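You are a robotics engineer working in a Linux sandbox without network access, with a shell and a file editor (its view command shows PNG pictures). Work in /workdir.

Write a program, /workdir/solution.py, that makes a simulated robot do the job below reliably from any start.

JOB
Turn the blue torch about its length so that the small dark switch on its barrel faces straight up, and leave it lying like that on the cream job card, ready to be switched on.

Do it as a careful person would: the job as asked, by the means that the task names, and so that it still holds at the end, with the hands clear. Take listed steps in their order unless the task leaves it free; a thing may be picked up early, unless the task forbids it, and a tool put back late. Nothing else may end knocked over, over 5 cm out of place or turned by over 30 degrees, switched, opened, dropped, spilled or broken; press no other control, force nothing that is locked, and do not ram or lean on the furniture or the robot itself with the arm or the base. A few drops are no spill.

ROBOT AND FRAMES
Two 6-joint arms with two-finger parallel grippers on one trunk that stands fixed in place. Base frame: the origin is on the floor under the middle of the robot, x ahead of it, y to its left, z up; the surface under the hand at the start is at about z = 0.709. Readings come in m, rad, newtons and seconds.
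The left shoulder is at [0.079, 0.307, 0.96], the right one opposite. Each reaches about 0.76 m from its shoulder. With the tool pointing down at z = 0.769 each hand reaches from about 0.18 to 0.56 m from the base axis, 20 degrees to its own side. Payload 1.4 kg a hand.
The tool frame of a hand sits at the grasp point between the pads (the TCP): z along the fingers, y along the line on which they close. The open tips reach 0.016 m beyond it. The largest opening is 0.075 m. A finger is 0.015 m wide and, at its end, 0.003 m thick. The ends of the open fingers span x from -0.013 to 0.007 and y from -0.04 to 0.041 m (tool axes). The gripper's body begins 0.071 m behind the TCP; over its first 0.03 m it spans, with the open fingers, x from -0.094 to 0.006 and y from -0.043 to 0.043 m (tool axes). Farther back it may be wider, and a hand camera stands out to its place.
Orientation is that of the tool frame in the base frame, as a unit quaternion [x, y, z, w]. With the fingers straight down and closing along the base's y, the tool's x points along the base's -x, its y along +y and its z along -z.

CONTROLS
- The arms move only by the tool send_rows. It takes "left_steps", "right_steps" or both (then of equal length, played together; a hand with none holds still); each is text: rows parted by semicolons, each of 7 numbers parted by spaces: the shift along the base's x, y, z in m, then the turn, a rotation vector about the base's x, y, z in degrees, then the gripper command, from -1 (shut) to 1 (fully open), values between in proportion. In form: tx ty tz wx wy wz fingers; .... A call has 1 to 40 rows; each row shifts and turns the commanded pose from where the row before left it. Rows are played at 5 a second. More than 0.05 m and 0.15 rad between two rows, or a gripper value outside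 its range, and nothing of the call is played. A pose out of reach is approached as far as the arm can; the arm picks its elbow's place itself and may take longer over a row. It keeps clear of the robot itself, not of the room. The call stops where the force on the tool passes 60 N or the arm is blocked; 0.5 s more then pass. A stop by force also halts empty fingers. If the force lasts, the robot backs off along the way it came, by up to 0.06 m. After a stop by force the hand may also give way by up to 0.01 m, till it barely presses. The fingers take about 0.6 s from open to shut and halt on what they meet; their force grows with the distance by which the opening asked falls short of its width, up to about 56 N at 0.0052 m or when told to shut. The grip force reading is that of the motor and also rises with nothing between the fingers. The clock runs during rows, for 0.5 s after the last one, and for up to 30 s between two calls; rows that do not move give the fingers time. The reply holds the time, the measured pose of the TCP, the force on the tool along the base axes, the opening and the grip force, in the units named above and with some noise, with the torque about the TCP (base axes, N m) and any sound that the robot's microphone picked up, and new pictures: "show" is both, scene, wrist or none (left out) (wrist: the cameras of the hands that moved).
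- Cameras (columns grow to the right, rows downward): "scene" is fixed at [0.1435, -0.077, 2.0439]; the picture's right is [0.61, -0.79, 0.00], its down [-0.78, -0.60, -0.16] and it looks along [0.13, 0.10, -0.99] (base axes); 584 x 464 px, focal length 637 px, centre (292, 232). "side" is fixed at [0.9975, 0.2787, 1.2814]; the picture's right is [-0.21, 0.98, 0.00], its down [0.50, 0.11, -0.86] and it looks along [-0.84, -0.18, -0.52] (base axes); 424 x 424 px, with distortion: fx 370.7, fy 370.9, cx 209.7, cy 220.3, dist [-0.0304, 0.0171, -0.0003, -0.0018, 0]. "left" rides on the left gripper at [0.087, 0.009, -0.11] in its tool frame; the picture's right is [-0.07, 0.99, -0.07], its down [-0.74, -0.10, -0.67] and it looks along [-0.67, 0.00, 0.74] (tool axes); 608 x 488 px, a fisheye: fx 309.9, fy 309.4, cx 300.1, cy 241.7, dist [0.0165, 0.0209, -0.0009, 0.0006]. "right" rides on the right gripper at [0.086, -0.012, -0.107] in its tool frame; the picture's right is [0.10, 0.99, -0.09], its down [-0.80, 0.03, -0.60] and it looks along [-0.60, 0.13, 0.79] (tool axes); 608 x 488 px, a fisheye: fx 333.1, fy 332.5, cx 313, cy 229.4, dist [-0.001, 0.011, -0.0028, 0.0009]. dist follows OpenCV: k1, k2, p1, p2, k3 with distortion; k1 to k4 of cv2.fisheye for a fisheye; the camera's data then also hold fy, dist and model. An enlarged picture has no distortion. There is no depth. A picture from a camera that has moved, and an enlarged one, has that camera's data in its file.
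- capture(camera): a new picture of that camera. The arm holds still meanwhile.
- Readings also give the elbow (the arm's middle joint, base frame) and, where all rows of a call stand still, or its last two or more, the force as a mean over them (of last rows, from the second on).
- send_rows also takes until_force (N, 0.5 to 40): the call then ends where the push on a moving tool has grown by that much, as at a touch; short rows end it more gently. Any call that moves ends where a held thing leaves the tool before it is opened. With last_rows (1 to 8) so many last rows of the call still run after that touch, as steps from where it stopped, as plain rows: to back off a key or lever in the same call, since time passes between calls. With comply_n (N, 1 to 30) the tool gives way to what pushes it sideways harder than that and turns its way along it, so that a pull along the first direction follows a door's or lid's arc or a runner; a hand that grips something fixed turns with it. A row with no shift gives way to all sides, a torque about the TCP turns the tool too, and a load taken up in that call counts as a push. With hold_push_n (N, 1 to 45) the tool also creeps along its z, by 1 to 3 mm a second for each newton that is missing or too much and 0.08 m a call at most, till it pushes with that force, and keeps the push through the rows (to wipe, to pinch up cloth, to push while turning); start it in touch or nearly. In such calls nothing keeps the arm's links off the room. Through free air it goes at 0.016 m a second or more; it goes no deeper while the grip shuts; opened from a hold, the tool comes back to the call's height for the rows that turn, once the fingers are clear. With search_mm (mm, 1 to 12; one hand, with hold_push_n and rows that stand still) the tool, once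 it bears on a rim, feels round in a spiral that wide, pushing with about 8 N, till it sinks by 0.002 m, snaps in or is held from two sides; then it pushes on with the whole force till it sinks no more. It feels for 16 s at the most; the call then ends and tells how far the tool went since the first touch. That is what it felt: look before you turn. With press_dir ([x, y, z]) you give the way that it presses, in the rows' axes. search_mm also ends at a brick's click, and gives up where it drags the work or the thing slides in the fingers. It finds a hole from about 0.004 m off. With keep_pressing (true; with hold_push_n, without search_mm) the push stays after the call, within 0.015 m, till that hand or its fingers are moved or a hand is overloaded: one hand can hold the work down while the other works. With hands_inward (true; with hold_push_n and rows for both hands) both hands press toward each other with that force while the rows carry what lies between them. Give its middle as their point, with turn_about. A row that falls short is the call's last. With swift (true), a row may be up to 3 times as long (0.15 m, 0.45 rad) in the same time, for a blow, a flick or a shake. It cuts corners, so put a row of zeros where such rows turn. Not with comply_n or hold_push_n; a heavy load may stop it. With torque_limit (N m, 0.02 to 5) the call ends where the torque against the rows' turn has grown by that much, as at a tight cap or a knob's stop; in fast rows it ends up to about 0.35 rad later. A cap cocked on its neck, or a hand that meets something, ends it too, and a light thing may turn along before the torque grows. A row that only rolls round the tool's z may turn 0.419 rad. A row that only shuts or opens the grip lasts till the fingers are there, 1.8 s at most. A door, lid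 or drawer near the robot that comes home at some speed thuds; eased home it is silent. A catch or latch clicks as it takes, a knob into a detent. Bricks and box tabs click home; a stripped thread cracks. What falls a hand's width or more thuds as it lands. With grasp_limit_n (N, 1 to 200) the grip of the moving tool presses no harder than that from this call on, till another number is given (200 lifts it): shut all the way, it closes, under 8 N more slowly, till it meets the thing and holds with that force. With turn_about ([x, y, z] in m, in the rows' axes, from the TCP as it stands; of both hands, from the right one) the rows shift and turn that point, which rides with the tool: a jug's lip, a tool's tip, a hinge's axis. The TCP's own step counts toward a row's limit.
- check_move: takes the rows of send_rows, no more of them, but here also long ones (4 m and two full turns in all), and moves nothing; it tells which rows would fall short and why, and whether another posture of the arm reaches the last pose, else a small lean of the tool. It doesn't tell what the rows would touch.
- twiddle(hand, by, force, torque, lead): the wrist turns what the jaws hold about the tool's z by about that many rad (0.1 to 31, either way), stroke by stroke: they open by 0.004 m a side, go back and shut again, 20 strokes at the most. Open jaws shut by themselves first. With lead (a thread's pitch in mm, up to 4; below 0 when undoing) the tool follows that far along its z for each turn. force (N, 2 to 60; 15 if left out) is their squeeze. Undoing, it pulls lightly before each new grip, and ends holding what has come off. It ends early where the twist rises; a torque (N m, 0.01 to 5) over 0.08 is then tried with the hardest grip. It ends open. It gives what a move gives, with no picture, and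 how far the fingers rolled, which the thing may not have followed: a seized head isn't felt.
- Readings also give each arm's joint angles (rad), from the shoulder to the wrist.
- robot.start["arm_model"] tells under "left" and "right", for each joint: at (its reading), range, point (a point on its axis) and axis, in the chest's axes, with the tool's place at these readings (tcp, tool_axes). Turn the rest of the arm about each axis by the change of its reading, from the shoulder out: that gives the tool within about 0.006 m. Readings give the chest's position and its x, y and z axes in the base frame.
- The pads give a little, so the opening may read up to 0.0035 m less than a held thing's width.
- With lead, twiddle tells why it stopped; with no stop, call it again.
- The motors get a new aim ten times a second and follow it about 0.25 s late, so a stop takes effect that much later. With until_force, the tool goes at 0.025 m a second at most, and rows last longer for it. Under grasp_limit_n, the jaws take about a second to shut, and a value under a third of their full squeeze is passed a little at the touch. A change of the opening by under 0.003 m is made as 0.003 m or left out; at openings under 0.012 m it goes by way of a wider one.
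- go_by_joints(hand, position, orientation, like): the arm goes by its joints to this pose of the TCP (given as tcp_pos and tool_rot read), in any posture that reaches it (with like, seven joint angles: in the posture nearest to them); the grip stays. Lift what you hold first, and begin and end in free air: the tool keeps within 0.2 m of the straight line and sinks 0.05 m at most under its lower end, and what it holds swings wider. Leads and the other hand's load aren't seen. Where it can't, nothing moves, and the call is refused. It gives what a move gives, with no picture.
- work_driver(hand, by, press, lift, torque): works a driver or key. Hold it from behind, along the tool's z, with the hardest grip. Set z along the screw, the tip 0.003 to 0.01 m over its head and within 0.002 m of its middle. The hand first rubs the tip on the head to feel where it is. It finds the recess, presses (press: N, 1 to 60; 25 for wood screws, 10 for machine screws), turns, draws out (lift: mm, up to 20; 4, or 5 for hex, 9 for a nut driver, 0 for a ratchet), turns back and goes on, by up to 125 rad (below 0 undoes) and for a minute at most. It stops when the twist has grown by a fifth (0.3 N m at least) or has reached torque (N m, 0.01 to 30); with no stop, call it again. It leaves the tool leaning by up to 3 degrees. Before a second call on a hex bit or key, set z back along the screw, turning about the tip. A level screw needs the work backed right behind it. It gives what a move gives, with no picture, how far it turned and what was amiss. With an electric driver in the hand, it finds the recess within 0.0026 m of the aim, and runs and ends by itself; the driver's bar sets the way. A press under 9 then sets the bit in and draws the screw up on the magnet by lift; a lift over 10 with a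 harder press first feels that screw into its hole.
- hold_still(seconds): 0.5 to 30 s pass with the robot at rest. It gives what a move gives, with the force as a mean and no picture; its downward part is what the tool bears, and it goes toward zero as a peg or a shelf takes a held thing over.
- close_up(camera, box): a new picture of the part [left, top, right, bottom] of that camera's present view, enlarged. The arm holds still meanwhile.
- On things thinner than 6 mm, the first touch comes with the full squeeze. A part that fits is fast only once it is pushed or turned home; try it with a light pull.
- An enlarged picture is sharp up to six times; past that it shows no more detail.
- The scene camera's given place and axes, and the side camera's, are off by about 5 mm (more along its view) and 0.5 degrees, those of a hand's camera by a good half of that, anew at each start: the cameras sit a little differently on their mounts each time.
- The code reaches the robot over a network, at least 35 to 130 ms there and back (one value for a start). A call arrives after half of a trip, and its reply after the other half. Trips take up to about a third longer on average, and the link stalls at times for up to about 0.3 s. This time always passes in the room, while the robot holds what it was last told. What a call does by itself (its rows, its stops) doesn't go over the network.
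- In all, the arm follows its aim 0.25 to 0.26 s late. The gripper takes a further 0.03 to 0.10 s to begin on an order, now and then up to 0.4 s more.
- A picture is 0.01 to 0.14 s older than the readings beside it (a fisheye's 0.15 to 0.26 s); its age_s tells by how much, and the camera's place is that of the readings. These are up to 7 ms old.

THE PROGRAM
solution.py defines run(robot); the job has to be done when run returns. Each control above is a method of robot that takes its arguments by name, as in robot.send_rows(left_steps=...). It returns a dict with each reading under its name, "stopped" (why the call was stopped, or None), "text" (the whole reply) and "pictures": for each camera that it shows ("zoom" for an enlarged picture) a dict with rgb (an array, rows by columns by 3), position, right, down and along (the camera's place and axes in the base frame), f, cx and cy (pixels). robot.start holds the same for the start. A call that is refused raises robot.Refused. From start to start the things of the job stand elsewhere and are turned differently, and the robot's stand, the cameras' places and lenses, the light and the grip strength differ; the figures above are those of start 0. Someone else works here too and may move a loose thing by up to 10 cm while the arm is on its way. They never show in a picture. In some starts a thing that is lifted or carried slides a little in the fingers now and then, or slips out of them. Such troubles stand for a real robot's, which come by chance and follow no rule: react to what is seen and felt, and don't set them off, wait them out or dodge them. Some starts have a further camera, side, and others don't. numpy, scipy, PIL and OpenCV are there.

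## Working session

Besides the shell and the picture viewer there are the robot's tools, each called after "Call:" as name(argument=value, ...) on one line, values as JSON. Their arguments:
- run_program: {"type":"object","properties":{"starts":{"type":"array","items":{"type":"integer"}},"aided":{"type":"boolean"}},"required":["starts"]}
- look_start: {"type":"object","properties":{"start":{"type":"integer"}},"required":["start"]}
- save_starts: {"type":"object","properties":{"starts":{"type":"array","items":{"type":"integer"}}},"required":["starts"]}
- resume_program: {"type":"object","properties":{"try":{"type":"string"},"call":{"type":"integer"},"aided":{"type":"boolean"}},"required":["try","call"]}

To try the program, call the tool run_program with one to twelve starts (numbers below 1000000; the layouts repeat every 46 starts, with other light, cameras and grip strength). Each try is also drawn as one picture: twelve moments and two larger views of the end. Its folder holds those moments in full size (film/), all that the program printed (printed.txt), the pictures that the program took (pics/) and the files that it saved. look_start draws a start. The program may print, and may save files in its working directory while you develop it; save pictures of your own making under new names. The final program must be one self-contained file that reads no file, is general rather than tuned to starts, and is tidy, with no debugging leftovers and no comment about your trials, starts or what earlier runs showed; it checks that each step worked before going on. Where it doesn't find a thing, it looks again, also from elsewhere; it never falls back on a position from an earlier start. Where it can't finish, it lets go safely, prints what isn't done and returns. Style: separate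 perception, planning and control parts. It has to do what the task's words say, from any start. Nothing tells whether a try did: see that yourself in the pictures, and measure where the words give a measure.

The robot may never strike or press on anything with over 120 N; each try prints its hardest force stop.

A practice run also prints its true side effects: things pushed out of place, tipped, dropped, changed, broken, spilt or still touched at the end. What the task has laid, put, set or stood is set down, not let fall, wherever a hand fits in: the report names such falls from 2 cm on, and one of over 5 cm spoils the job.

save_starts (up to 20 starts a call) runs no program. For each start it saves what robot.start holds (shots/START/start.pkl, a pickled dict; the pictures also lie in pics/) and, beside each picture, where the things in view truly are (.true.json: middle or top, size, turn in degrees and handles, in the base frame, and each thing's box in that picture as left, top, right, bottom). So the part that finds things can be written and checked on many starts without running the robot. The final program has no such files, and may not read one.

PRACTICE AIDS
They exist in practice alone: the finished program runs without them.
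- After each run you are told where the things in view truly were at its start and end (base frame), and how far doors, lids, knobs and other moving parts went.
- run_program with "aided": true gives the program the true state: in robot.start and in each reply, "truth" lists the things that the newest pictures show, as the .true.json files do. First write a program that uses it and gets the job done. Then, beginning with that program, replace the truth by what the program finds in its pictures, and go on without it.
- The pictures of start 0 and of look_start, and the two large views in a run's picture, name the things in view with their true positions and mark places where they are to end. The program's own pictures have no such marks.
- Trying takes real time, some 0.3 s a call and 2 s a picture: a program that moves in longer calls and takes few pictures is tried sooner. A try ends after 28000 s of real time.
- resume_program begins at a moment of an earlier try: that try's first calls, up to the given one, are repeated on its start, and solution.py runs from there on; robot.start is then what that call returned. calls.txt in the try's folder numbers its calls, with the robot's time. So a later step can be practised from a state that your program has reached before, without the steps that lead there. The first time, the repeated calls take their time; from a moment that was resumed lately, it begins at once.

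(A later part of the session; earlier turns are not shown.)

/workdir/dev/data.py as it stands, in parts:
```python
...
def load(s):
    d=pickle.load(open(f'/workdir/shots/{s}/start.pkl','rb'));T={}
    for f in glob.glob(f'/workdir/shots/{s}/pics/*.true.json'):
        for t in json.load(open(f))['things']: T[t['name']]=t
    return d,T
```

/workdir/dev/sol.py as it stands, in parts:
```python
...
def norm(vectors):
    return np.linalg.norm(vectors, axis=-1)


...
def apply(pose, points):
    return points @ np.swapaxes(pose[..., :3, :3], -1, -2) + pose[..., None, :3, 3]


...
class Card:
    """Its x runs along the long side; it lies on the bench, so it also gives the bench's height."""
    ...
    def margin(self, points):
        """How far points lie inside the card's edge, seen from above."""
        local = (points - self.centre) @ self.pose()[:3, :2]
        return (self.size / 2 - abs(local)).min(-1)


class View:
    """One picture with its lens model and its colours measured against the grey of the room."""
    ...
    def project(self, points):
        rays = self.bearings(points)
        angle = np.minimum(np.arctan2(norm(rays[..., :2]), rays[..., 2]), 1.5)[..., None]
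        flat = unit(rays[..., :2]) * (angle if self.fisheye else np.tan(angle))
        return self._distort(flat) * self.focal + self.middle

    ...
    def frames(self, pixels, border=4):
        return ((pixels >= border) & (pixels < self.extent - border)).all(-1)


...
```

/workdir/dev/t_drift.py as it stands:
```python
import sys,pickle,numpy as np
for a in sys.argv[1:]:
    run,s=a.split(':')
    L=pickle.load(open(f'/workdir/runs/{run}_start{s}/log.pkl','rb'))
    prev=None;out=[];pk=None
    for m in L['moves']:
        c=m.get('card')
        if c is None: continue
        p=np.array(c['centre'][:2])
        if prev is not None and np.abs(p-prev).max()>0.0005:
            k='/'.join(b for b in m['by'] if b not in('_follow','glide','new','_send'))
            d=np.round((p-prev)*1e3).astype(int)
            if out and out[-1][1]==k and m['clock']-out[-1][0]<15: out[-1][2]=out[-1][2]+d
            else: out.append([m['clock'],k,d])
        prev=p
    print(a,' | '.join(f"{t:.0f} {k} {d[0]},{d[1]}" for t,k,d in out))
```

Call:
run_program(starts=[0,25,21,28,30,33,35,31], aided=true)

```text
start 0: the program ran to its end; ended at 331 s after 197 calls; force stops 0; side effects: none; picture: runs/028_start0/film.png
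truly, at the start (base frame, m): torch middle [0.427, -0.002, 0.733], turned 173.0 degrees; job card middle [0.282, -0.188, 0.709], turned -5.0 degrees; steel shaft stand middle [0.513, 0.395, 0.728], turned 152.0 degrees; shaft blank middle [0.59, -0.33, 0.881], turned 171.0 degrees; felt wiping pad middle [0.543, 0.643, 0.72]; shaft blank middle [0.591, -0.364, 0.875], turned -16.0 degrees; shaft blank middle [0.598, -0.373, 0.881], turned -13.0 degrees; shaft blank middle [0.602, -0.371, 0.889], turned -8.0 degrees; shaft blank middle [0.591, -0.395, 0.875], turned -16.0 degrees; shaft blank middle [0.61, -0.361, 0.885], turned -6.0 degrees; red parts bin middle [0.6, 0.267, 0.735], turned 164.0 degrees; comparator plunger middle [0.694, 0.469, 0.781], slid to -0.0 (shut 0.0, open 0.012); shaft blank middle [0.632, -0.331, 0.887], turned 177.0 degrees; shaft blank middle [0.605, -0.4, 0.882], turned -14.0 degrees; shaft blank middle [0.621, -0.373, 0.881], turned -10.0 degrees; driving dog middle [0.388, -0.472, 0.715], turned -170.0 degrees
truly, at the end (base frame, m): torch middle [0.289, -0.162, 0.731], turned 131.0 degrees; job card middle [0.278, -0.187, 0.709], turned -6.0 degrees; driving dog middle [0.388, -0.472, 0.715], turned -170.0 degrees; shaft blank middle [0.59, -0.33, 0.881], turned 171.0 degrees; shaft blank middle [0.591, -0.364, 0.875], turned -16.0 degrees; shaft blank middle [0.591, -0.395, 0.875], turned -16.0 degrees; shaft blank middle [0.598, -0.373, 0.881], turned -13.0 degrees; shaft blank middle [0.602, -0.371, 0.889], turned -8.0 degrees; shaft blank middle [0.605, -0.4, 0.882], turned -14.0 degrees; shaft blank middle [0.61, -0.361, 0.885], turned -6.0 degrees; steel shaft stand middle [0.513, 0.395, 0.728], turned 152.0 degrees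; shaft blank middle [0.621, -0.373, 0.881], turned -10.0 degrees; shaft blank middle [0.419, -0.6, 0.713], turned -180.0 degrees; shaft blank middle [0.632, -0.331, 0.887], turned 177.0 degrees; shaft blank middle [0.635, -0.365, 0.878], turned -16.0 degrees; shaft blank middle [0.637, -0.386, 0.881], turned -11.0 degrees
truly, parts that move: comparator plunger slides from 0 (shut) to 12 (open) mm: -0 at the start, -0 to -0 on the way, -0 at the end; dog thumb screw turns from 0 (shut) to 810 (open) degrees: 0 at the start, 0 to 0 on the way, 0 at the end; yellow gauge case lid turns from 0 (shut) to 110 (open) degrees: -0 at the start, -0 to -0 on the way, -0 at the end; dog screw stem slides from 0 (shut) to 3 (open) mm: 0 at the start, 0 to 0 on the way, 0 at the end

start 25: the program ran to its end; ended at 532 s after 294 calls; force stops 0; side effects: none; picture: runs/028_start25/film.png
truly, at the start (base frame, m): torch middle [0.354, -0.014, 0.77], turned 171.0 degrees; job card middle [0.225, -0.228, 0.717], turned 46.0 degrees; steel shaft stand middle [0.564, 0.422, 0.735], turned -155.0 degrees; shaft blank middle [0.519, -0.321, 0.883], turned -169.0 degrees; shaft blank middle [0.528, -0.305, 0.889], turned -171.0 degrees; red parts bin middle [0.59, 0.279, 0.743], turned 175.0 degrees; shaft blank middle [0.54, -0.337, 0.883], turned 2.0 degrees; shaft blank middle [0.552, -0.34, 0.897], turned 10.0 degrees; shaft blank middle [0.549, -0.344, 0.889], turned 5.0 degrees; shaft blank middle [0.557, -0.328, 0.894], turned 12.0 degrees; shaft blank middle [0.569, -0.293, 0.896], turned -165.0 degrees; shaft blank middle [0.549, -0.367, 0.883], turned 2.0 degrees; driving dog middle [0.356, -0.408, 0.723], turned -167.0 degrees; shaft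 blank middle [0.571, -0.336, 0.889], turned 8.0 degrees; shaft blank middle [0.564, -0.367, 0.89], turned 4.0 degrees; dog thumb screw middle [0.392, -0.4, 0.723], turned to 0.0 degrees (shut 0.0, open 810.0)
truly, at the end (base frame, m): torch middle [0.348, -0.232, 0.74], turned -111.0 degrees; job card middle [0.218, -0.227, 0.717], turned 44.0 degrees; driving dog middle [0.356, -0.408, 0.723], turned -167.0 degrees; shaft blank middle [0.522, -0.32, 0.883], turned -169.0 degrees; shaft blank middle [0.53, -0.304, 0.889], turned -170.0 degrees; shaft blank middle [0.542, -0.337, 0.883], turned 2.0 degrees; shaft blank middle [0.551, -0.344, 0.89], turned 4.0 degrees; shaft blank middle [0.551, -0.366, 0.883], turned 2.0 degrees; shaft blank middle [0.554, -0.34, 0.897], turned 10.0 degrees; shaft blank middle [0.559, -0.328, 0.894], turned 11.0 degrees; shaft blank middle [0.565, -0.367, 0.89], turned 3.0 degrees; shaft blank middle [0.376, -0.547, 0.721], turned 178.0 degrees; shaft blank middle [0.572, -0.336, 0.889], turned 8.0 degrees; shaft blank middle [0.571, -0.293, 0.895], turned -166.0 degrees; shaft blank middle [0.583, -0.324, 0.886], turned 1.0 degrees; shaft blank middle [0.592, -0.344, 0.889], turned 7.0 degrees
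truly, parts that move: dog thumb screw turns from 0 (shut) to 810 (open) degrees: 0 at the start, 0 to 0 on the way, 0 at the end; dog screw stem slides from 0 (shut) to 3 (open) mm: -0 at the start, -0 to -0 on the way, -0 at the end; yellow gauge case lid turns from 0 (shut) to 110 (open) degrees: -0 at the start, -0 to -0 on the way, -0 at the end

start 21: the program ran to its end; ended at 511 s after 368 calls; force stops 0; side effects: none; picture: runs/028_start21/film.png
truly, at the start (base frame, m): torch middle [0.333, 0.095, 0.801], turned -174.0 degrees; job card middle [0.314, -0.073, 0.778], turned 143.0 degrees; shaft blank middle [0.361, 0.173, 0.786], turned -85.0 degrees; dark green tray middle [0.377, 0.231, 0.793], turned -175.0 degrees; shaft blank middle [0.589, -0.257, 0.976], turned 6.0 degrees; shaft blank middle [0.595, -0.245, 0.972], turned 8.0 degrees; shaft blank middle [0.61, -0.207, 0.975], turned -169.0 degrees; shaft blank middle [0.609, -0.255, 0.967], turned 4.0 degrees; shaft blank middle [0.622, -0.242, 0.964], turned -2.0 degrees; shaft blank middle [0.63, -0.264, 0.967], turned 3.0 degrees; driving dog middle [0.478, -0.363, 0.784], turned 153.0 degrees; shaft blank middle [0.639, -0.281, 0.968], turned -4.0 degrees; shaft blank middle [0.664, -0.242, 0.962], turned -2.0 degrees; dog thumb screw middle [0.514, -0.381, 0.784], turned to 0.0 degrees (shut 0.0, open 810.0); shaft blank middle [0.651, -0.286, 0.961], turned -5.0 degrees; shaft blank middle [0.669, -0.278, 0.961], turned -5.0 degrees
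truly, at the end (base frame, m): torch middle [0.293, -0.094, 0.802], turned -175.0 degrees; job card middle [0.311, -0.071, 0.778], turned 141.0 degrees; dark green tray middle [0.377, 0.231, 0.793], turned -175.0 degrees; red parts bin middle [0.472, 0.441, 0.806], turned -173.0 degrees; steel shaft stand middle [0.416, 0.551, 0.798], turned 146.0 degrees; driving dog middle [0.478, -0.363, 0.784], turned 153.0 degrees; shaft blank middle [0.361, 0.173, 0.786], turned -85.0 degrees; dog thumb screw middle [0.514, -0.381, 0.784], turned to 0.0 degrees (shut 0.0, open 810.0); shaft blank middle [0.48, -0.523, 0.782], turned -170.0 degrees; shaft blank middle [0.677, -0.296, 0.961], turned -3.0 degrees; shaft blank middle [0.679, -0.269, 0.968], turned -8.0 degrees; feed handwheel middle [0.196, -0.805, 0.882], turned to 0.0 degrees (shut -720.0, open 720.0)
truly, parts that move: dog thumb screw turns from 0 (shut) to 810 (open) degrees: 0 at the start, 0 to 0 on the way, 0 at the end; feed handwheel turns from -720 (shut) to 720 (open) degrees: 0 at the start, 0 to 0 on the way, 0 at the end; dog screw stem slides from -1 (shut) to 3 (open) mm: -0 at the start, -0 to -0 on the way, -0 at the end; yellow gauge case lid turns from 0 (shut) to 110 (open) degrees: -0 at the start, -0 to -0 on the way, -0 at the end

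start 28: the program ran to its end; ended at 204 s after 125 calls; force stops 0; side effects: none; picture: runs/028_start28/film.png
truly, at the start (base frame, m): torch middle [0.599, 0.073, 0.824], turned 180.0 degrees; job card middle [0.495, -0.081, 0.794], turned 161.0 degrees; shaft blank middle [0.589, 0.109, 0.803], turned -90.0 degrees
truly, at the end (base frame, m): torch middle [0.488, -0.103, 0.821], turned -156.0 degrees; job card middle [0.496, -0.077, 0.794], turned 160.0 degrees; shaft blank middle [0.543, -0.591, 0.799], turned 179.0 degrees; driving dog middle [0.589, -0.492, 0.801], turned 176.0 degrees; dog thumb screw middle [0.63, -0.495, 0.801], turned to 0.0 degrees (shut 0.0, open 810.0); feed handwheel middle [0.207, -0.817, 0.9], turned to 0.0 degrees (shut -720.0, open 720.0)
truly, parts that move: dog thumb screw turns from 0 (shut) to 810 (open) degrees: 0 at the start, 0 to 0 on the way, 0 at the end; yellow gauge case lid turns from 0 (shut) to 110 (open) degrees: -0 at the start, -0 to -0 on the way, -0 at the end; dog screw stem slides from -1 (shut) to 3 (open) mm: -0 at the start, -0 to -0 on the way, -0 at the end; feed handwheel turns from -720 (shut) to 720 (open) degrees: 0 at the start, 0 to 0 on the way, 0 at the end

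start 30: the program ran to its end; ended at 344 s after 210 calls; force stops 0; side effects: none; picture: runs/028_start30/film.png
truly, at the start (base frame, m): torch middle [0.735, 0.086, 0.818], turned -180.0 degrees; job card middle [0.587, -0.087, 0.789], turned -25.0 degrees
truly, at the end (base frame, m): torch middle [0.558, -0.117, 0.815], turned -161.0 degrees; job card middle [0.567, -0.093, 0.789], turned -24.0 degrees
truly, parts that move: dog screw stem slides from -1 (shut) to 3 (open) mm: -0 at the start, -0 to -0 on the way, -0 at the end; dog thumb screw turns from 0 (shut) to 810 (open) degrees: 0 at the start, 0 to 0 on the way, 0 at the end; yellow gauge case lid turns from 0 (shut) to 110 (open) degrees: -0 at the start, -0 to -0 on the way, -0 at the end

start 33: the program ran to its end; ended at 315 s after 235 calls; force stops 0; side effects: none; picture: runs/028_start33/film.png
truly, at the start (base frame, m): torch middle [0.594, 0.103, 0.768], turned -134.0 degrees; job card middle [0.634, -0.066, 0.714], turned -161.0 degrees; dark green tray middle [0.526, 0.183, 0.73], turned -136.0 degrees; shaft blank middle [0.548, 0.132, 0.723], turned -46.0 degrees; red parts bin middle [0.474, 0.402, 0.74], turned -149.0 degrees; steel shaft stand middle [0.422, 0.5, 0.733], turned -96.0 degrees
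truly, at the end (base frame, m): torch middle [0.593, -0.087, 0.737], turned -123.0 degrees; job card middle [0.602, -0.082, 0.714], turned -158.0 degrees; steel shaft stand middle [0.422, 0.5, 0.733], turned -96.0 degrees; red parts bin middle [0.474, 0.402, 0.74], turned -149.0 degrees; comparator lever middle [0.497, 0.638, 0.826], turned to -0.0 degrees (shut 0.0, open 50.0); dark green tray middle [0.526, 0.183, 0.73], turned -136.0 degrees
truly, parts that move: comparator plunger slides from 0 (shut) to 12 (open) mm: -0 at the start, -0 to -0 on the way, -0 at the end; green comparator button slides from 0 (shut) to 3 (open) mm: -0 at the start, -0 to -0 on the way, -0 at the end; comparator lever turns from 0 (shut) to 50 (open) degrees: -0 at the start, -0 to -0 on the way, -0 at the end; yellow gauge case lid turns from 0 (shut) to 110 (open) degrees: -0 at the start, -0 to -0 on the way, -0 at the end; dog thumb screw turns from 0 (shut) to 810 (open) degrees: 0 at the start, 0 to 0 on the way, 0 at the end; dog screw stem slides from 0 (shut) to 3 (open) mm: -0 at the start, -0 to -0 on the way, -0 at the end

start 35: the program ran to its end; ended at 877 s after 567 calls; force stops 0; side effects: none; picture: runs/028_start35/film.png
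truly, at the start (base frame, m): torch middle [0.548, 0.092, 0.729], turned -129.0 degrees; job card middle [0.64, -0.085, 0.704], turned 26.0 degrees; green comparator button middle [0.388, 0.624, 0.83], slid to -0.0 (shut 0.0, open 0.003); comparator lever middle [0.435, 0.583, 0.812], turned to -0.0 degrees (shut 0.0, open 50.0); comparator plunger middle [0.362, 0.579, 0.775], slid to -0.0 (shut 0.0, open 0.011); steel shaft stand middle [0.272, 0.445, 0.723], turned -121.0 degrees; red parts bin middle [0.423, 0.364, 0.729], turned -134.0 degrees; felt wiping pad middle [0.137, 0.584, 0.714]; rubber stamp middle [0.209, 0.72, 0.741], turned -126.0 degrees; blue parts bin middle [0.337, 0.791, 0.729], turned -133.0 degrees; shaft blank middle [0.518, 0.104, 0.711], turned -39.0 degrees; ink pad middle [0.164, 0.847, 0.71], turned -46.0 degrees; dark green tray middle [0.491, 0.15, 0.717], turned -129.0 degrees
truly, at the end (base frame, m): torch middle [0.63, -0.119, 0.726], turned -107.0 degrees; job card middle [0.642, -0.085, 0.704], turned 29.0 degrees; steel shaft stand middle [0.272, 0.445, 0.723], turned -121.0 degrees; comparator plunger middle [0.362, 0.579, 0.775], slid to -0.0 (shut 0.0, open 0.011); red parts bin middle [0.423, 0.364, 0.729], turned -134.0 degrees; green comparator button middle [0.388, 0.624, 0.83], slid to -0.0 (shut 0.0, open 0.003); comparator lever middle [0.435, 0.583, 0.812], turned to -0.0 degrees (shut 0.0, open 50.0); felt wiping pad middle [0.137, 0.584, 0.714]; rubber stamp middle [0.209, 0.72, 0.741], turned -126.0 degrees; dark green tray middle [0.491, 0.15, 0.717], turned -129.0 degrees
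truly, parts that move: green comparator button slides from 0 (shut) to 3 (open) mm: -0 at the start, -0 to -0 on the way, -0 at the end; comparator lever turns from 0 (shut) to 50 (open) degrees: -0 at the start, -0 to -0 on the way, -0 at the end; comparator plunger slides from 0 (shut) to 11 (open) mm: -0 at the start, -0 to -0 on the way, -0 at the end; yellow gauge case lid turns from 0 (shut) to 110 (open) degrees: -0 at the start, -0 to -0 on the way, -0 at the end; dog thumb screw turns from 0 (shut) to 810 (open) degrees: 0 at the start, 0 to 0 on the way, 0 at the end

start 31: the program ran to its end; ended at 287 s after 180 calls; force stops 0; side effects: none; picture: runs/028_start31/film.png
truly, at the start (base frame, m): torch middle [0.518, 0.111, 0.835], turned -178.0 degrees; job card middle [0.406, -0.112, 0.781], turned 91.0 degrees; steel shaft stand middle [0.601, 0.576, 0.801], turned 142.0 degrees; driving dog middle [0.519, -0.353, 0.787], turned -175.0 degrees; dog thumb screw middle [0.559, -0.349, 0.787], turned to 0.0 degrees (shut 0.0, open 810.0); shaft blank middle [0.516, 0.165, 0.789], turned -88.0 degrees; shaft blank middle [0.679, -0.257, 0.962], turned -11.0 degrees; dark green tray middle [0.536, 0.221, 0.796], turned -178.0 degrees; shaft blank middle [0.687, -0.266, 0.97], turned -8.0 degrees; shaft blank middle [0.691, -0.263, 0.978], turned -4.0 degrees; shaft blank middle [0.681, -0.291, 0.962], turned -12.0 degrees; shaft blank middle [0.699, -0.252, 0.974], turned -2.0 degrees; red parts bin middle [0.718, 0.453, 0.812], turned 144.0 degrees; shaft blank middle [0.721, -0.217, 0.976], turned -179.0 degrees; shaft blank middle [0.696, -0.295, 0.97], turned -10.0 degrees; shaft blank middle [0.711, -0.264, 0.969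], turned -5.0 degrees
truly, at the end (base frame, m): torch middle [0.448, -0.095, 0.806], turned -49.0 degrees; job card middle [0.418, -0.108, 0.781], turned 94.0 degrees; driving dog middle [0.519, -0.353, 0.787], turned -175.0 degrees; dog thumb screw middle [0.559, -0.349, 0.787], turned to 0.0 degrees (shut 0.0, open 810.0); shaft blank middle [0.535, -0.512, 0.785], turned -177.0 degrees; dark green tray middle [0.536, 0.221, 0.796], turned -178.0 degrees; shaft blank middle [0.516, 0.165, 0.789], turned -88.0 degrees; feed handwheel middle [0.223, -0.757, 0.885], turned to 0.0 degrees (shut -720.0, open 720.0); shaft blank middle [0.681, -0.291, 0.962], turned -12.0 degrees; shaft blank middle [0.679, -0.257, 0.962], turned -11.0 degrees; shaft blank middle [0.687, -0.266, 0.97], turned -8.0 degrees; steel shaft stand middle [0.601, 0.576, 0.801], turned 142.0 degrees; shaft blank middle [0.696, -0.295, 0.97], turned -10.0 degrees; shaft blank middle [0.691, -0.263, 0.978], turned -4.0 degrees
truly, parts that move: dog thumb screw turns from 0 (shut) to 810 (open) degrees: 0 at the start, 0 to 0 on the way, 0 at the end; feed handwheel turns from -720 (shut) to 720 (open) degrees: 0 at the start, 0 to 0 on the way, 0 at the end; dog screw stem slides from -1 (shut) to 3 (open) mm: 0 at the start, 0 to 0 on the way, 0 at the end; yellow gauge case lid turns from 0 (shut) to 110 (open) degrees: -0 at the start, -0 to -0 on the way, -0 at the end
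```

```bash
cd /workdir/dev; python summ.py 028; python t_lean.py 028; python t_drift.py 028:33 028:30 028:35
```

```text
0 r-2:rest20 r-10/18:rest17 r-10/18:(1>18) r-10/-18:(1>2) => ('scene', '2.7', '16') DONE
21 r10:rest20 r10/18:(1>18) r10/-18:(1>18) r2/-18:(1>18) r10/-18:(1>18) r10/18:(1>18) r10/-18:(0>1) => ('scene', '-0.4', '19') DONE
25 r-6:rest20 ~ r-10/18:(2>15) r-10/-18:(-1>-18) <the right arm stopped: stopped in row 3 (right> <the right arm stopped: stopped in row 3 (right> <the right arm stopped: stopped in row 3 (right> <the right arm stopped: stopped in row 3 (right> <the right arm stopped: stopped in row 3 (right> <the right arm stopped: stopped in row 3 (right> <the right arm stopped: stopped in row 3 (right> <the right arm stopped: stopped in row 3 (right> <the right arm stopped: stopped in row 3 (right> => ('right', '19.2', '0') ['Not done: the torch is not lying on the card.']
28 r42/18:rest-18 r18/-18:(1>1) => ('scene', '0.1', '19') DONE
30 l46/-18H:rest10 l46/18:(1>18) r18/18:(2>3) => ('scene', '-1.9', '21') DONE
31 r46:rest20 r14/18:(1>18) r10/18:(1>1) => ('scene', '-2.3', '19') DONE
33 r50:rest20 r42/18:(1>15) r38/18:(2>18) r30/-18:rest-18 => ('right', '-17.7', '36') ['Not done: the switch does not face straight up.']
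35 r38:rest20 r38/18:(1>18) <slip> r38/18:(3>18) r38/-18:(1>-18) <the fingers did not get down round the torch.> r38:(1>-54) <slip> r38/18:rest-54 r46/-18:rest-8 r46/-18:(1>18) r46/-18:(1>3) => ('scene', '-0.8', '21') DONE
away/ok/onto
true lean, way 1 {-1: '0/0/0', 0: '0/0/0', 1: '1/0/5', 2: '0/0/0', 3: '0/0/0'} bias 0.02 0.32
true lean, way -1 {-1: '1/0/0', 0: '0/1/0', 1: '0/3/5', 2: '0/1/2', 3: '0/0/1'} bias 0.29 0.89
cmd {0.0: '0/1/1', 0.5: '1/1/2', 1.0: '1/3/10'}
vertex/head {1: '1/0/0'}
028:33 103 creep 1,0 | 108 open_to/unclasp/put_down -1,-1 | 133 shut/pick 0,-1 | 134 settle -10,-3 | 178 open_to/unclasp/put_down -1,-5 | 207 settle -12,-5 | 244 creep 2,1 | 245 drag -1,1 | 256 open_to/unclasp/put_down -1,1 | 285 settle -10,-3 | 299 creep 1,-1
028:30 145 creep -7,1 | 151 relax 0,-1 | 153 open_to/unclasp/put_down 0,1 | 178 shut/pick -1,-1 | 179 settle -6,5 | 211 drag -4,-10 | 212 relax 0,-1 | 214 open_to/unclasp/put_down 1,0 | 251 shut/pick -1,-1 | 253 settle -4,-2 | 304 drag 2,3
028:35 175 drag 1,-1 | 212 settle 0,1 | 304 drag 0,2 | 386 drag 2,-4 | 482 drag 1,0 | 491 withdraw -1,0 | 512 creep 1,0 | 518 settle 0,0 | 566 creep -1,0 | 843 drag -1,2
```

```bash
cd /workdir/dev; grep -v -E "settle|  add|hold \[0. 0. 0.\]|card True|relax" ../runs/028_start25/printed.txt | cut -c1-170 | uniq -w 60 | tail -n 42
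```

```text
   ! send_rows stopped in row 3 (right hand): the arm was blocked (forearm on something outside); the commanded pose is now the measured one ['the right forearm leant on 
Setback: the right arm stopped: stopped in row 3 (right hand): the arm was blocked (forearm on something outside); the commanded pose is now the measured one.
   ! send_rows None ['stops so far: 5']
[433] v46 scene torch [ 0.352 -0.232  0.738] yaw 69.3 pitch 2.7 roll 24.9 | err [ 4.2  0.1 -2.3] 0.3 tilt 0  sc 0.99
grasp right pitch 18 lean 18 flip False at 0.46 cost 7.4 open True
   ! send_rows None ['stops so far: 5']
[441] v47 right torch [ 0.351 -0.233  0.733] yaw 69.4 pitch 3.5 roll 19.1 | err [ 2.6 -0.6 -7.3] 0.4 tilt 0  sc 1.00
   ! send_rows None ['stops so far: 5']
   ! send_rows None ['the right forearm leant on something, up to 14 N', 'stops so far: 5']
   ! send_rows stopped in row 3 (right hand): the arm was blocked (forearm on something outside); the commanded pose is now the measured one ['the right forearm leant on 
Setback: the right arm stopped: stopped in row 3 (right hand): the arm was blocked (forearm on something outside); the commanded pose is now the measured one.
   ! send_rows None ['stops so far: 6']
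[457] v48 scene torch [ 0.352 -0.232  0.738] yaw 69.2 pitch 2.8 roll 24.9 | err [ 4.1  0.1 -2.1] 0.2 tilt 0  sc 1.00
grasp right pitch 18 lean 18 flip False at 0.46 cost 7.4 open True
   ! send_rows None ['stops so far: 6']
[466] v49 right torch [ 0.351 -0.233  0.733] yaw 69.4 pitch 3.5 roll 19.1 | err [ 2.9 -0.6 -7.4] 0.4 tilt 0  sc 1.00
   ! send_rows None ['stops so far: 6']
   ! send_rows None ['the right forearm leant on something, up to 14 N', 'stops so far: 6']
   ! send_rows stopped in row 3 (right hand): the arm was blocked (forearm on something outside); the commanded pose is now the measured one ['the right forearm leant on 
Setback: the right arm stopped: stopped in row 3 (right hand): the arm was blocked (forearm on something outside); the commanded pose is now the measured one.
   ! send_rows None ['stops so far: 7']
[482] v50 scene torch [ 0.352 -0.232  0.736] yaw 69.3 pitch 2.7 roll 25.1 | err [ 4.4 -0.3 -3.6] 0.3 tilt 0  sc 1.00
grasp right pitch 18 lean 18 flip False at 0.46 cost 7.4 open True
   ! send_rows None ['stops so far: 7']
[491] v51 right torch [ 0.351 -0.233  0.732] yaw 69.4 pitch 3.4 roll 19.4 | err [ 2.9 -0.5 -7.5] 0.4 tilt 0  sc 1.00
   ! send_rows None ['stops so far: 7']
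   ! send_rows None ['the right forearm leant on something, up to 13 N', 'stops so far: 7']
   ! send_rows stopped in row 3 (right hand): the arm was blocked (forearm on something outside); the commanded pose is now the measured one ['the right forearm leant on 
Setback: the right arm stopped: stopped in row 3 (right hand): the arm was blocked (forearm on something outside); the commanded pose is now the measured one.
   ! send_rows None ['stops so far: 8']
[507] v52 scene torch [ 0.352 -0.232  0.737] yaw 69.3 pitch 2.7 roll 24.6 | err [ 4.2  0.  -2.5] 0.3 tilt 0  sc 1.00
grasp right pitch 18 lean 18 flip False at 0.46 cost 7.4 open True
   ! send_rows None ['stops so far: 8']
[515] v53 right torch [ 0.351 -0.233  0.733] yaw 69.4 pitch 3.5 roll 19.2 | err [ 2.7 -0.6 -7.3] 0.4 tilt 0  sc 0.99
   ! send_rows None ['stops so far: 8']
   ! send_rows None ['the right forearm leant on something, up to 16 N', 'stops so far: 8']
   ! send_rows stopped in row 3 (right hand): the arm was blocked (forearm on something outside); the commanded pose is now the measured one ['the right forearm leant on 
Setback: the right arm stopped: stopped in row 3 (right hand): the arm was blocked (forearm on something outside); the commanded pose is now the measured one.
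   ! send_rows None ['stops so far: 9']
Not done: the torch is not lying on the card.
clock 531.5 cpu 58 real 875 views 54 moves 224
                                                                                                                                                                          
```

```bash
cd /workdir/dev; cat > t_ch.py <<'E'
import sys,pickle,glob,re,numpy as np
for a in sys.argv[1:]:
    run,s=a.split(':');L=pickle.load(open(f'/workdir/runs/{run}_start{s}/log.pkl','rb'));M=L['moves']
    for i,m in enumerate(M):
        if 'drag' in m['by'] and 'relax' in M[i+1]['by']:
            j=i
            while 'drag' in M[j]['by']: j-=1
            way=(M[i]['pose']-M[j+1]['pose'])[:2,3];way/=np.linalg.norm(way)
            c=lambda k:np.array(M[k]['card']['centre'][:2])@way*1e3
            t=lambda k:np.array(M[k]['torch']['centre'][:2])@way*1e3
            h=lambda k:M[k]['pose'][:2,3]@way*1e3
            hz=lambda k:M[k]['pose'][2,3]*1e3
            print(a,'card',*[f'{c(k)-c(j):.0f}' for k in range(i-5,i+1)],'| then',' ; '.join(f"h{h(k)-h(i):+.1f} z{hz(k)-hz(i):+.1f} t{t(k)-t(i):+.0f} c{c(k)-c(i):+.0f} r{M[k]['torch']['tilt']}" for k in range(i+1,i+4)),'r',M[i+4]['torch']['tilt'])
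print(M[0]['torch'])
E
python t_ch.py 028:21 028:35 028:31 028:28 028:0 028:33 026:22 026:16 | sed 's/h[-+0-9.]* z+[0-9][0-9].[0-9]//'
```

```text
028:21 card 0 0 0 0 1 2 | then h-0.3 z+0.1 t+0 c+0 r19 ; h-0.3 z+0.1 t+7 c+2 r36 ;  t+7 c+2 r36 r 36
028:21 card 0 0 0 0 1 2 | then h-0.3 z+0.1 t+1 c+0 r19 ; h+0.7 z+0.8 t+6 c+2 r36 ;  t+6 c+2 r36 r 36
028:21 card 0 0 0 0 0 0 | then h-0.9 z+0.4 t+0 c+0 r19 ; h+0.2 z+0.1 t+7 c+3 r36 ;  t+7 c+3 r36 r 36
028:21 card 0 1 1 2 2 6 | then h-0.8 z-0.1 t+0 c+0 r17 ; h-0.8 z+0.0 t+11 c+1 r0 ;  t+11 c+1 r0 r 0
028:21 card 0 0 0 0 0 1 | then h-0.6 z+0.0 t+0 c+0 r19 ; h-0.4 z-0.0 t+7 c+2 r36 ;  t+7 c+2 r36 r 36
028:21 card 0 0 0 0 0 1 | then h-0.5 z+0.0 t+0 c+1 r18 ; h-0.5 z+0.0 t+0 c+1 r19 ;  t+0 c+1 r19 r 19
028:35 card 0 0 0 0 0 1 | then h-0.6 z+1.2 t+0 c+0 r17 ; h-2.5 z+1.0 t+5 c+0 r0 ;  t+5 c+0 r0 r 0
028:35 card 0 0 0 0 0 2 | then h-0.6 z+0.1 t+0 c+0 r21 ; h-1.0 z-0.2 t+0 c+0 r22 ;  t+4 c+0 r36 r 36
028:35 card 0 0 0 0 0 4 | then h-2.5 z+0.4 t+0 c+0 r17 ; h-2.2 z+0.7 t-4 c+0 r36 ;  t-4 c+0 r36 r 36
028:35 card 0 0 0 0 0 0 | then h-1.4 z+0.1 t+0 c+0 r17 ; h-3.0 z+4.2 t-14 c+0 r72 ;  t-14 c-0 r72 r 72
028:35 card 0 0 0 0 0 0 | then h-0.2 z-0.2 t-0 c+0 r19 ; h-1.0 z-0.8 t+3 c+0 r36 ;  t+3 c+0 r36 r 36
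028:35 card 0 0 0 0 0 2 | then h-1.9 z+0.3 t-1 c+0 r19 ; h-2.3 z+0.5 t+0 c+0 r21 ;  t+0 c+0 r21 r 21
028:31 card 0 0 0 3 3 5 | then h-0.5 z+0.1 t+0 c+0 r17 ; h-0.4 z+0.1 t+6 c+3 r0 ;  t+6 c+3 r0 r 0
028:31 card 0 0 0 0 2 2 | then h-1.2 z-0.1 t+0 c+0 r19 ; h-1.3 z-0.1 t+0 c+0 r19 ;  t+0 c+0 r19 r 19
028:28 card 0 0 0 2 3 4 | then h-1.3 z+0.5 t+0 c+0 r19 ; h-2.6 z-1.3 t+0 c+0 r19 ;  t+0 c+0 r19 r 19
028:0 card 0 0 0 1 2 3 | then h-1.6 z+0.0 t+0 c+0 r19 ; h-1.6 z+0.1 t+6 c+1 r36 ;  t+6 c+1 r36 r 36
028:0 card 0 0 0 0 1 2 | then h-1.3 z+0.5 t+0 c+0 r17 ; h-1.2 z+0.5 t+1 c+0 r16 ;  t+1 c+0 r16 r 16
028:33 card 0 0 0 0 0 0 | then h-1.1 z+0.7 t+0 c+0 r17 ; h-1.1 z+0.6 t+7 c+5 r3 ;  t+7 c+5 r3 r 3
028:33 card 1 1 1 1 1 1 | then h-0.7 z-0.1 t-0 c+0 r20 ; h-0.7 z+1.5 t+7 c+1 r36 ;  t+7 c+1 r36 r 36
026:22 card 0 0 0 0 3 6 | then h-0.6 z+0.7 t+1 c-1 r20 ; h-0.3 z+1.4 t+5 c+0 r36 ;  t+5 c+0 r36 r 36
026:22 card 0 0 0 0 0 0 | then h-0.8 z+0.2 t-1 c+0 r20 ; h-1.1 z-0.7 t+4 c+0 r36 ;  t+4 c+0 r36 r 36
026:22 card 0 0 0 0 1 1 | then h-0.7 z+0.1 t+0 c+1 r19 ; h-0.5 z-0.0 t+1 c+1 r19 ;  t+1 c+1 r19 r 19
026:16 card 0 0 0 0 0 1 | then h-3.1 z+1.0 t+0 c+0 r21 ; h-2.5 z+0.8 t+4 c+0 r36 ;  t+4 c+0 r36 r 36
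026:16 card 0 0 0 0 0 1 | then h-1.7 z+0.9 t+0 c+0 r21 ; h-1.3 z+0.7 t+6 c+0 r36 ;  t+6 c+0 r36 r 36
026:16 card 1 1 1 1 1 1 | then h-1.6 z+0.3 t+0 c+0 r19 ; h-1.5 z+0.4 t+0 c+0 r19 ;  t+0 c+0 r19 r 19
{'name': 'torch', 'centre': [0.367, 0.035, 0.769], 'size': [0.167, 0.044, 0.044], 'yaw': -178.0, 'tilt': 0, 'foot_top_z': [0.747, 0.791], 'handles': [[0.39, 0.036, 0.764]]}
```

```bash
cd /workdir/dev; cat tune_body.py; cat t_tune.py; python -c "import mujoco" ; grep -v -E "settle|  add|hold \[0. 0. 0.\]|card True|relax" ../runs/028_start25/printed.txt | cut -c1-170 | uniq -w 60 | grep -B12 -m1 "forearm on"; ls ../runs/028_start25/film
```

```text
def _tilt(): return _S['truth']['torch']['tilt']
_R = {}
def _dr(s, o, a, b, p):
    j = _S['job']; way = unit((b - a)[:3, 3]); lag = apply(s.pose - b, p[None])[0]; t = Torch.at(s.pose @ np.linalg.inv(_R['hold']), j.torch.length)
    _R.update(past=lag @ way * 1e3, dz=lag[2] * 1e3, F=_S['reply'][s.side + '_ft_force'][2] - _R['F0'], t1=_tilt(), roll1=t.roll / DEG, pitch1=t.pitch / DEG, way=way, end=b, p=p)
_wrap(Hand, 'drag', _dr)
_wrap(Hand, 'creep', lambda s, o, *a: _R.update(F0=_S['reply'][s.side + '_ft_force'][2]))
def _rl(s, o):
    if 'end' in _R:
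        lag = apply(s.pose - _R['end'], _R['p'][None])[0]; t = Torch.at(s.pose @ np.linalg.inv(_R['hold']), 1)
        _R.update(t2=_tilt(), past2=lag @ _R['way'] * 1e3, dz2=lag[2] * 1e3, roll2=t.roll / DEG, pitch2=t.pitch / DEG, F2=_S['reply'][s.side + '_ft_force'][2] - _R['F0'])
_relax = Hand.relax
def _shot(s, name):
    j = _S['job']; v = j.view(s.side); c = track_card(v, j.card)
    if c: _R[name] = ((apply(s.pose, _R['p'][None])[0] - c.centre) @ c.inward(_R['edge']) + c.size[1] / 2) * 1e3
def _rx(s):
    if 'end' not in _R: return _relax(s)
    _shot(s, 'g1')
    if _R['mode'] == 0: _relax(s)
    if _R['mode'] == 2:
        trim = s.trim + DRAG_FORCE * .6 * Z @ s.arm.jacobian(s.goal, _R['p']) / JOINT_STIFFNESS
        s._follow([s.goal], .04, trim)
    _shot(s, 'g2')
Hand.relax = _rx
MOST_CARD_DRIFT = np.array([.045, .5])
_wrap(Hand, 'relax', _rl)
_chock = Job.chock
def _ch(s, placement, hold, level):
    _R.update(hold=hold, edge=placement.edge, sg=np.sign(Torch.at(placement.pose, 1).roll), side=s.hand.side, level=(level - s.survey.bench) * 1e3, hp=np.arcsin(hold[0, 2]) / DEG, c0=np.array(_S['truth']['job card']['centre']), w=s.hand.width / s.torch.length, m0=len(_S['moves']))
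    _chock(s, placement, hold, level)
Job.chock = _ch
def _params(rng):
    return dict(cross=rng.choice([34, 42]), lean=2., lift=1., force=3., mode=_S.get('n', 0) % 3)
def _run(robot, N=18):
    global MOST_CHOCKS, CHOCK_CROSSINGS, CHOCK_LEAN, CHOCK_TAIL_LIFT, DRAG_FORCE
    job = Job(robot); job.first_look(); rng = np.random.default_rng(int(job.survey.bench * 1e6)); out = []; ok = True
    for k in range(3 * N):
        if len(out) >= N: break
        _S['n'] = len(out); P = _params(rng); _R.clear(); _R.update(P)
        CHOCK_CROSSINGS, job.history.chock_lean, CHOCK_TAIL_LIFT, DRAG_FORCE = np.array([P['cross']]) * DEG, P['lean'] * DEG, P['lift'] * DEG, P['force']
        try:
            if not ok: job.withdraw(); job.look_again()
            ok = False; up = job.on_card() and job.switch_up()
            MOST_CHOCKS = .5 if up else 1000
            job.choose_hand()
            if up:
                t = job.torch; job.choose_grasp = lambda: next(g for g in job.hand.planner.grasps(job.torch, job.card) if g.lean == 0)
                try: job.pick()
                finally: del job.choose_grasp
                hold = np.linalg.solve(replace(job.torch, roll=0).pose(), job.hand.pose)
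            else: hold = job.pick()
            job.put_down(hold); ok = True
            if 't2' in _R:
                ts = [_tilt()]
                if abs(ts[0] - 18) < 12: robot.hold_still(seconds=30); ts.append(_tilt())
                _R.update(P, ts=ts, seen=job.torch.roll / DEG, push=(_S['truth']['job card']['centre'] - _R['c0']) @ _R['way'] * 1e3, good=abs(ts[-1] - 18) < 9, drift=job.history.card_drift.copy())
                out.append(dict(_R)); _pk.dump(out, open('tune.pkl', 'wb'))
        except (Setback, robot.Refused, StopIteration) as e: print('Trying again', e)
    _pk.dump(out, open('tune.pkl', 'wb')); job.withdraw(); job.park()
import sys,pickle,glob,numpy as np
R=[]
for a in sys.argv[1].split(','):
    for f in sorted(glob.glob(f'/workdir/runs/{a}*/tune.pkl')):
        for r in pickle.load(open(f,'rb')): r['start']=f.split('/')[-2].split('start')[1];R.append(r)
if __name__=='__main__':
    for k in sys.argv[2].split(','):
        print(k,' '.join(f"{v}:{sum(r['good'] for r in R if r[k]==v)}/{sum(r[k]==v for r in R)}" for v in sorted({r[k] for r in R})))
    if len(sys.argv)>3:
        for r in R:
            if eval(sys.argv[3],dict(r)):
                s=r['sg'];print(f"{r['start']} {r['side'][0]}{r['edge']} hp{r['hp']:.0f} m{r.get('mode')} g{r.get('g1',np.nan):.1f},{r.get('g2',np.nan):.1f} c{r['cross']} l{r['lean']} r{s*r['roll2']:.1f} up{3-r['pitch2']:.1f} F{r['F']:.0f},{r['F2']:.0f} d{r['past']:.1f},{r['past2']:.1f} z{r['dz']:.1f},{r['dz2']:.1f} push{r['push']:.0f} t{s*(18-r['t2']):.0f}>",*[int(s*(18-t)) for t in r['ts']],'OK' if r['good'] else '')
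[269] v32 right torch [ 0.257 -0.249  0.754] yaw 63.1 pitch 3.0 roll 1.6 | err [ 2.9 -3.  -8.2] -0.9 tilt 17  sc 0.85
      creep [0.8 0.4 0.3] F [-0.2, 0.8, -0.6] w 0.0296 [0.712, 0.776]
      drag [-0.6  0.8 -1.8] F [2.0, -0.9, 2.2] w 0.0296 tilt 17
[297] v33 right torch [ 0.265 -0.253  0.732] yaw 65.0 pitch 2.3 roll 19.8 | err [ 2.5 -0.8 -8.5] 1.0 tilt 0  sc 1.00
[302] v34 scene torch [ 0.268 -0.252  0.734] yaw 64.7 pitch 2.9 roll 20.9 | err [ 4.6 -0.3 -6.2] 0.7 tilt 0  sc 1.00
grasp right pitch 18 lean 18 flip False at 0.46 cost 7.4 open True
[310] v35 right torch [ 0.338 -0.235  0.732] yaw 68.6 pitch 3.4 roll 22.0 | err [-10.2  -2.9  -7.9] -0.4 tilt 0  sc 1.00
grasp right pitch 18 lean 18 flip False at 0.46 cost 7.4 open True
[314] v36 right torch [ 0.351 -0.234  0.732] yaw 69.1 pitch 3.5 roll 19.3 | err [ 2.6 -2.3 -7.6] 0.1 tilt 0  sc 0.99
grasp right pitch 18 lean 18 flip False at 0.46 cost 7.4 open True
[317] v37 right torch [ 0.351 -0.234  0.733] yaw 69.1 pitch 3.5 roll 19.2 | err [ 2.9 -2.3 -7.5] 0.1 tilt 0  sc 0.99
   ! send_rows None ['the right forearm leant on something, up to 14 N']
   ! send_rows stopped in row 3 (right hand): the arm was blocked (forearm on something outside); the commanded pose is now the measured one ['the right forearm leant on 
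00_0s.png
01_46s.png
02_70s.png
03_104s.png
04_130s.png
05_183s.png
06_228s.png
07_302s.png
08_359s.png
09_433s.png
10_482s.png
11_532s.png
```

```bash
cd /workdir/dev; cat > flow.py <<'E'
from sol import *
def flow(va,vb,ia,ib,card,heel,res=0.0003):
    """apparent motion (m, base xy) of card and of bench at the heel, in the hand's frame"""
    g=np.moveaxis(np.mgrid[-0.09:0.09:res,-0.09:0.09:res],0,-1)
    P=np.concatenate([g+heel[:2],np.full(g.shape[:2]+(1,),card.centre[2])],-1)
    px=va.project(P).astype(np.float32)
    W=lambda im:cv2.remap(im.astype(np.float32),px[...,0],px[...,1],cv2.INTER_CUBIC)
    A,B=W(ia.mean(2)),W(ib.mean(2))
    ok=va.frames(px)&~ndimage.binary_dilation(W(va.tint)>0.08,iterations=22)
    pale=ndimage.binary_closing(W(va.light)>1.3,iterations=10)
    m=card.margin(P)
    hid=ndimage.binary_dilation((m>0.004)&~pale,iterations=16)
    mask=ok&(m>-0.003)&~hid
    u=lambda I:np.clip(I,0,255).astype(np.uint8)
    p=cv2.goodFeaturesToTrack(u(cv2.GaussianBlur(A,(0,0),1.5)),200,0.05,8,mask=mask.astype(np.uint8),blockSize=9)
    if p is None or len(p)<6: return np.full(2,np.nan),0,0
    q,st,_=cv2.calcOpticalFlowPyrLK(u(A),u(B),p,None,winSize=(21,21),maxLevel=1)
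    p,q=p[st[:,0]>0,0],q[st[:,0]>0,0]
    Mx,inl=cv2.estimateAffine2D(p,q,ransacReprojThreshold=0.5)
    c=np.array([0.09/res]*2);d=(Mx@[*c,1]-c)[::-1]*res
    return d,int(inl.sum()),norm(p[inl[:,0]>0]-c).min()*res
E
cat > t_gap.py <<'E'
import pickle,glob,re,json,sys
from flow import *
for run in sys.argv[1:]:
    L=pickle.load(open(f'/workdir/runs/{run}/log.pkl','rb'));T=pickle.load(open(f'/workdir/runs/{run}/tune.pkl','rb'))
    fs=sorted([f for f in glob.glob(f'/workdir/runs/{run}/pics/*.png') if not re.search(r'/0+_',f)],key=lambda f:int(re.search(r'pics/(\d+)_',f)[1]))
    V=L['views'];assert len(fs)==len(V)-2,(len(fs),len(V))
    idx=[i for i,d in enumerate(V) if d['by']=='_shot'];pairs=[(i,i+1) for i in idx if i+1 in idx]
    def get(i):
        f=fs[i-2];p=json.load(open(f[:-4]+'.json'));p['rgb']=cv2.imread(f)[:,:,::-1].copy();v=View(V[i]['camera'],p,V[i]['joints']);v.pose=V[i]['pose'];return v,p['rgb']
    print(run,len(pairs),len(T),V[3]['truth']['job card']['size'])
    if len(pairs)!=len(T): continue
    o=[]
    for (a,b),r in zip(pairs,T):
        (va,ia),(vb,ib)=get(a),get(b);card=Card(**V[a]['card']);heel=apply(r['end'],r['p'][None])[0]
        d,n,near=flow(va,vb,ia,ib,card,heel);s=r['sg']
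        o.append(f"m{r['mode']} gap{d@r['way'][:2]*1e3:+.2f} n{n} push{r['push']:.0f} t{s*(18-r['t2']):.0f}>{int(s*(18-r['ts'][-1]))}")
    print(' | '.join(sorted(o)))
E
python t_gap.py 024_start0 024_start26
```

```text
024_start0 18 18 [0.143, 0.101, 0.0]
m0 gap+0.61 n22 push6 t1>18 | m0 gap+4.89 n16 push1 t2>18 | m0 gap+9.98 n15 push3 t2>18 | m0 gap-0.01 n31 push14 t0>-18 | m0 gap-0.06 n41 push4 t0>4 | m0 gap-0.57 n11 push2 t2>14 | m1 gap+0.13 n10 push5 t2>18 | m1 gap+0.18 n26 push6 t2>18 | m1 gap+0.36 n40 push3 t2>18 | m1 gap+6.55 n11 push1 t1>18 | m1 gap-0.38 n25 push5 t-1>-18 | m1 gap-5.82 n14 push1 t2>18 | m2 gap+0.03 n26 push8 t2>18 | m2 gap-0.35 n43 push0 t2>18 | m2 gap-0.79 n48 push3 t2>18 | m2 gap-1.33 n44 push2 t2>18 | m2 gap-1.75 n26 push1 t2>18 | m2 gap-4.64 n21 push2 t2>18
024_start26 18 18 [0.152, 0.108, 0.001]
m0 gap+0.03 n19 push1 t2>2 | m0 gap+0.13 n20 push0 t3>3 | m0 gap+nan n0 push0 t2>-18 | m0 gap-0.05 n5 push1 t2>3 | m0 gap-0.10 n20 push0 t2>2 | m0 gap-0.32 n11 push0 t2>2 | m1 gap+0.00 n14 push2 t2>1 | m1 gap+0.01 n25 push0 t3>3 | m1 gap+0.10 n20 push0 t2>3 | m1 gap+nan n0 push1 t2>-18 | m1 gap-0.00 n9 push0 t2>18 | m1 gap-0.07 n27 push1 t3>18 | m2 gap+0.25 n15 push0 t2>2 | m2 gap-0.17 n4 push1 t2>-18 | m2 gap-0.23 n17 push3 t3>3 | m2 gap-0.28 n17 push2 t3>5 | m2 gap-0.34 n6 push3 t2>18 | m2 gap-1.28 n12 push1 t2>18
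```

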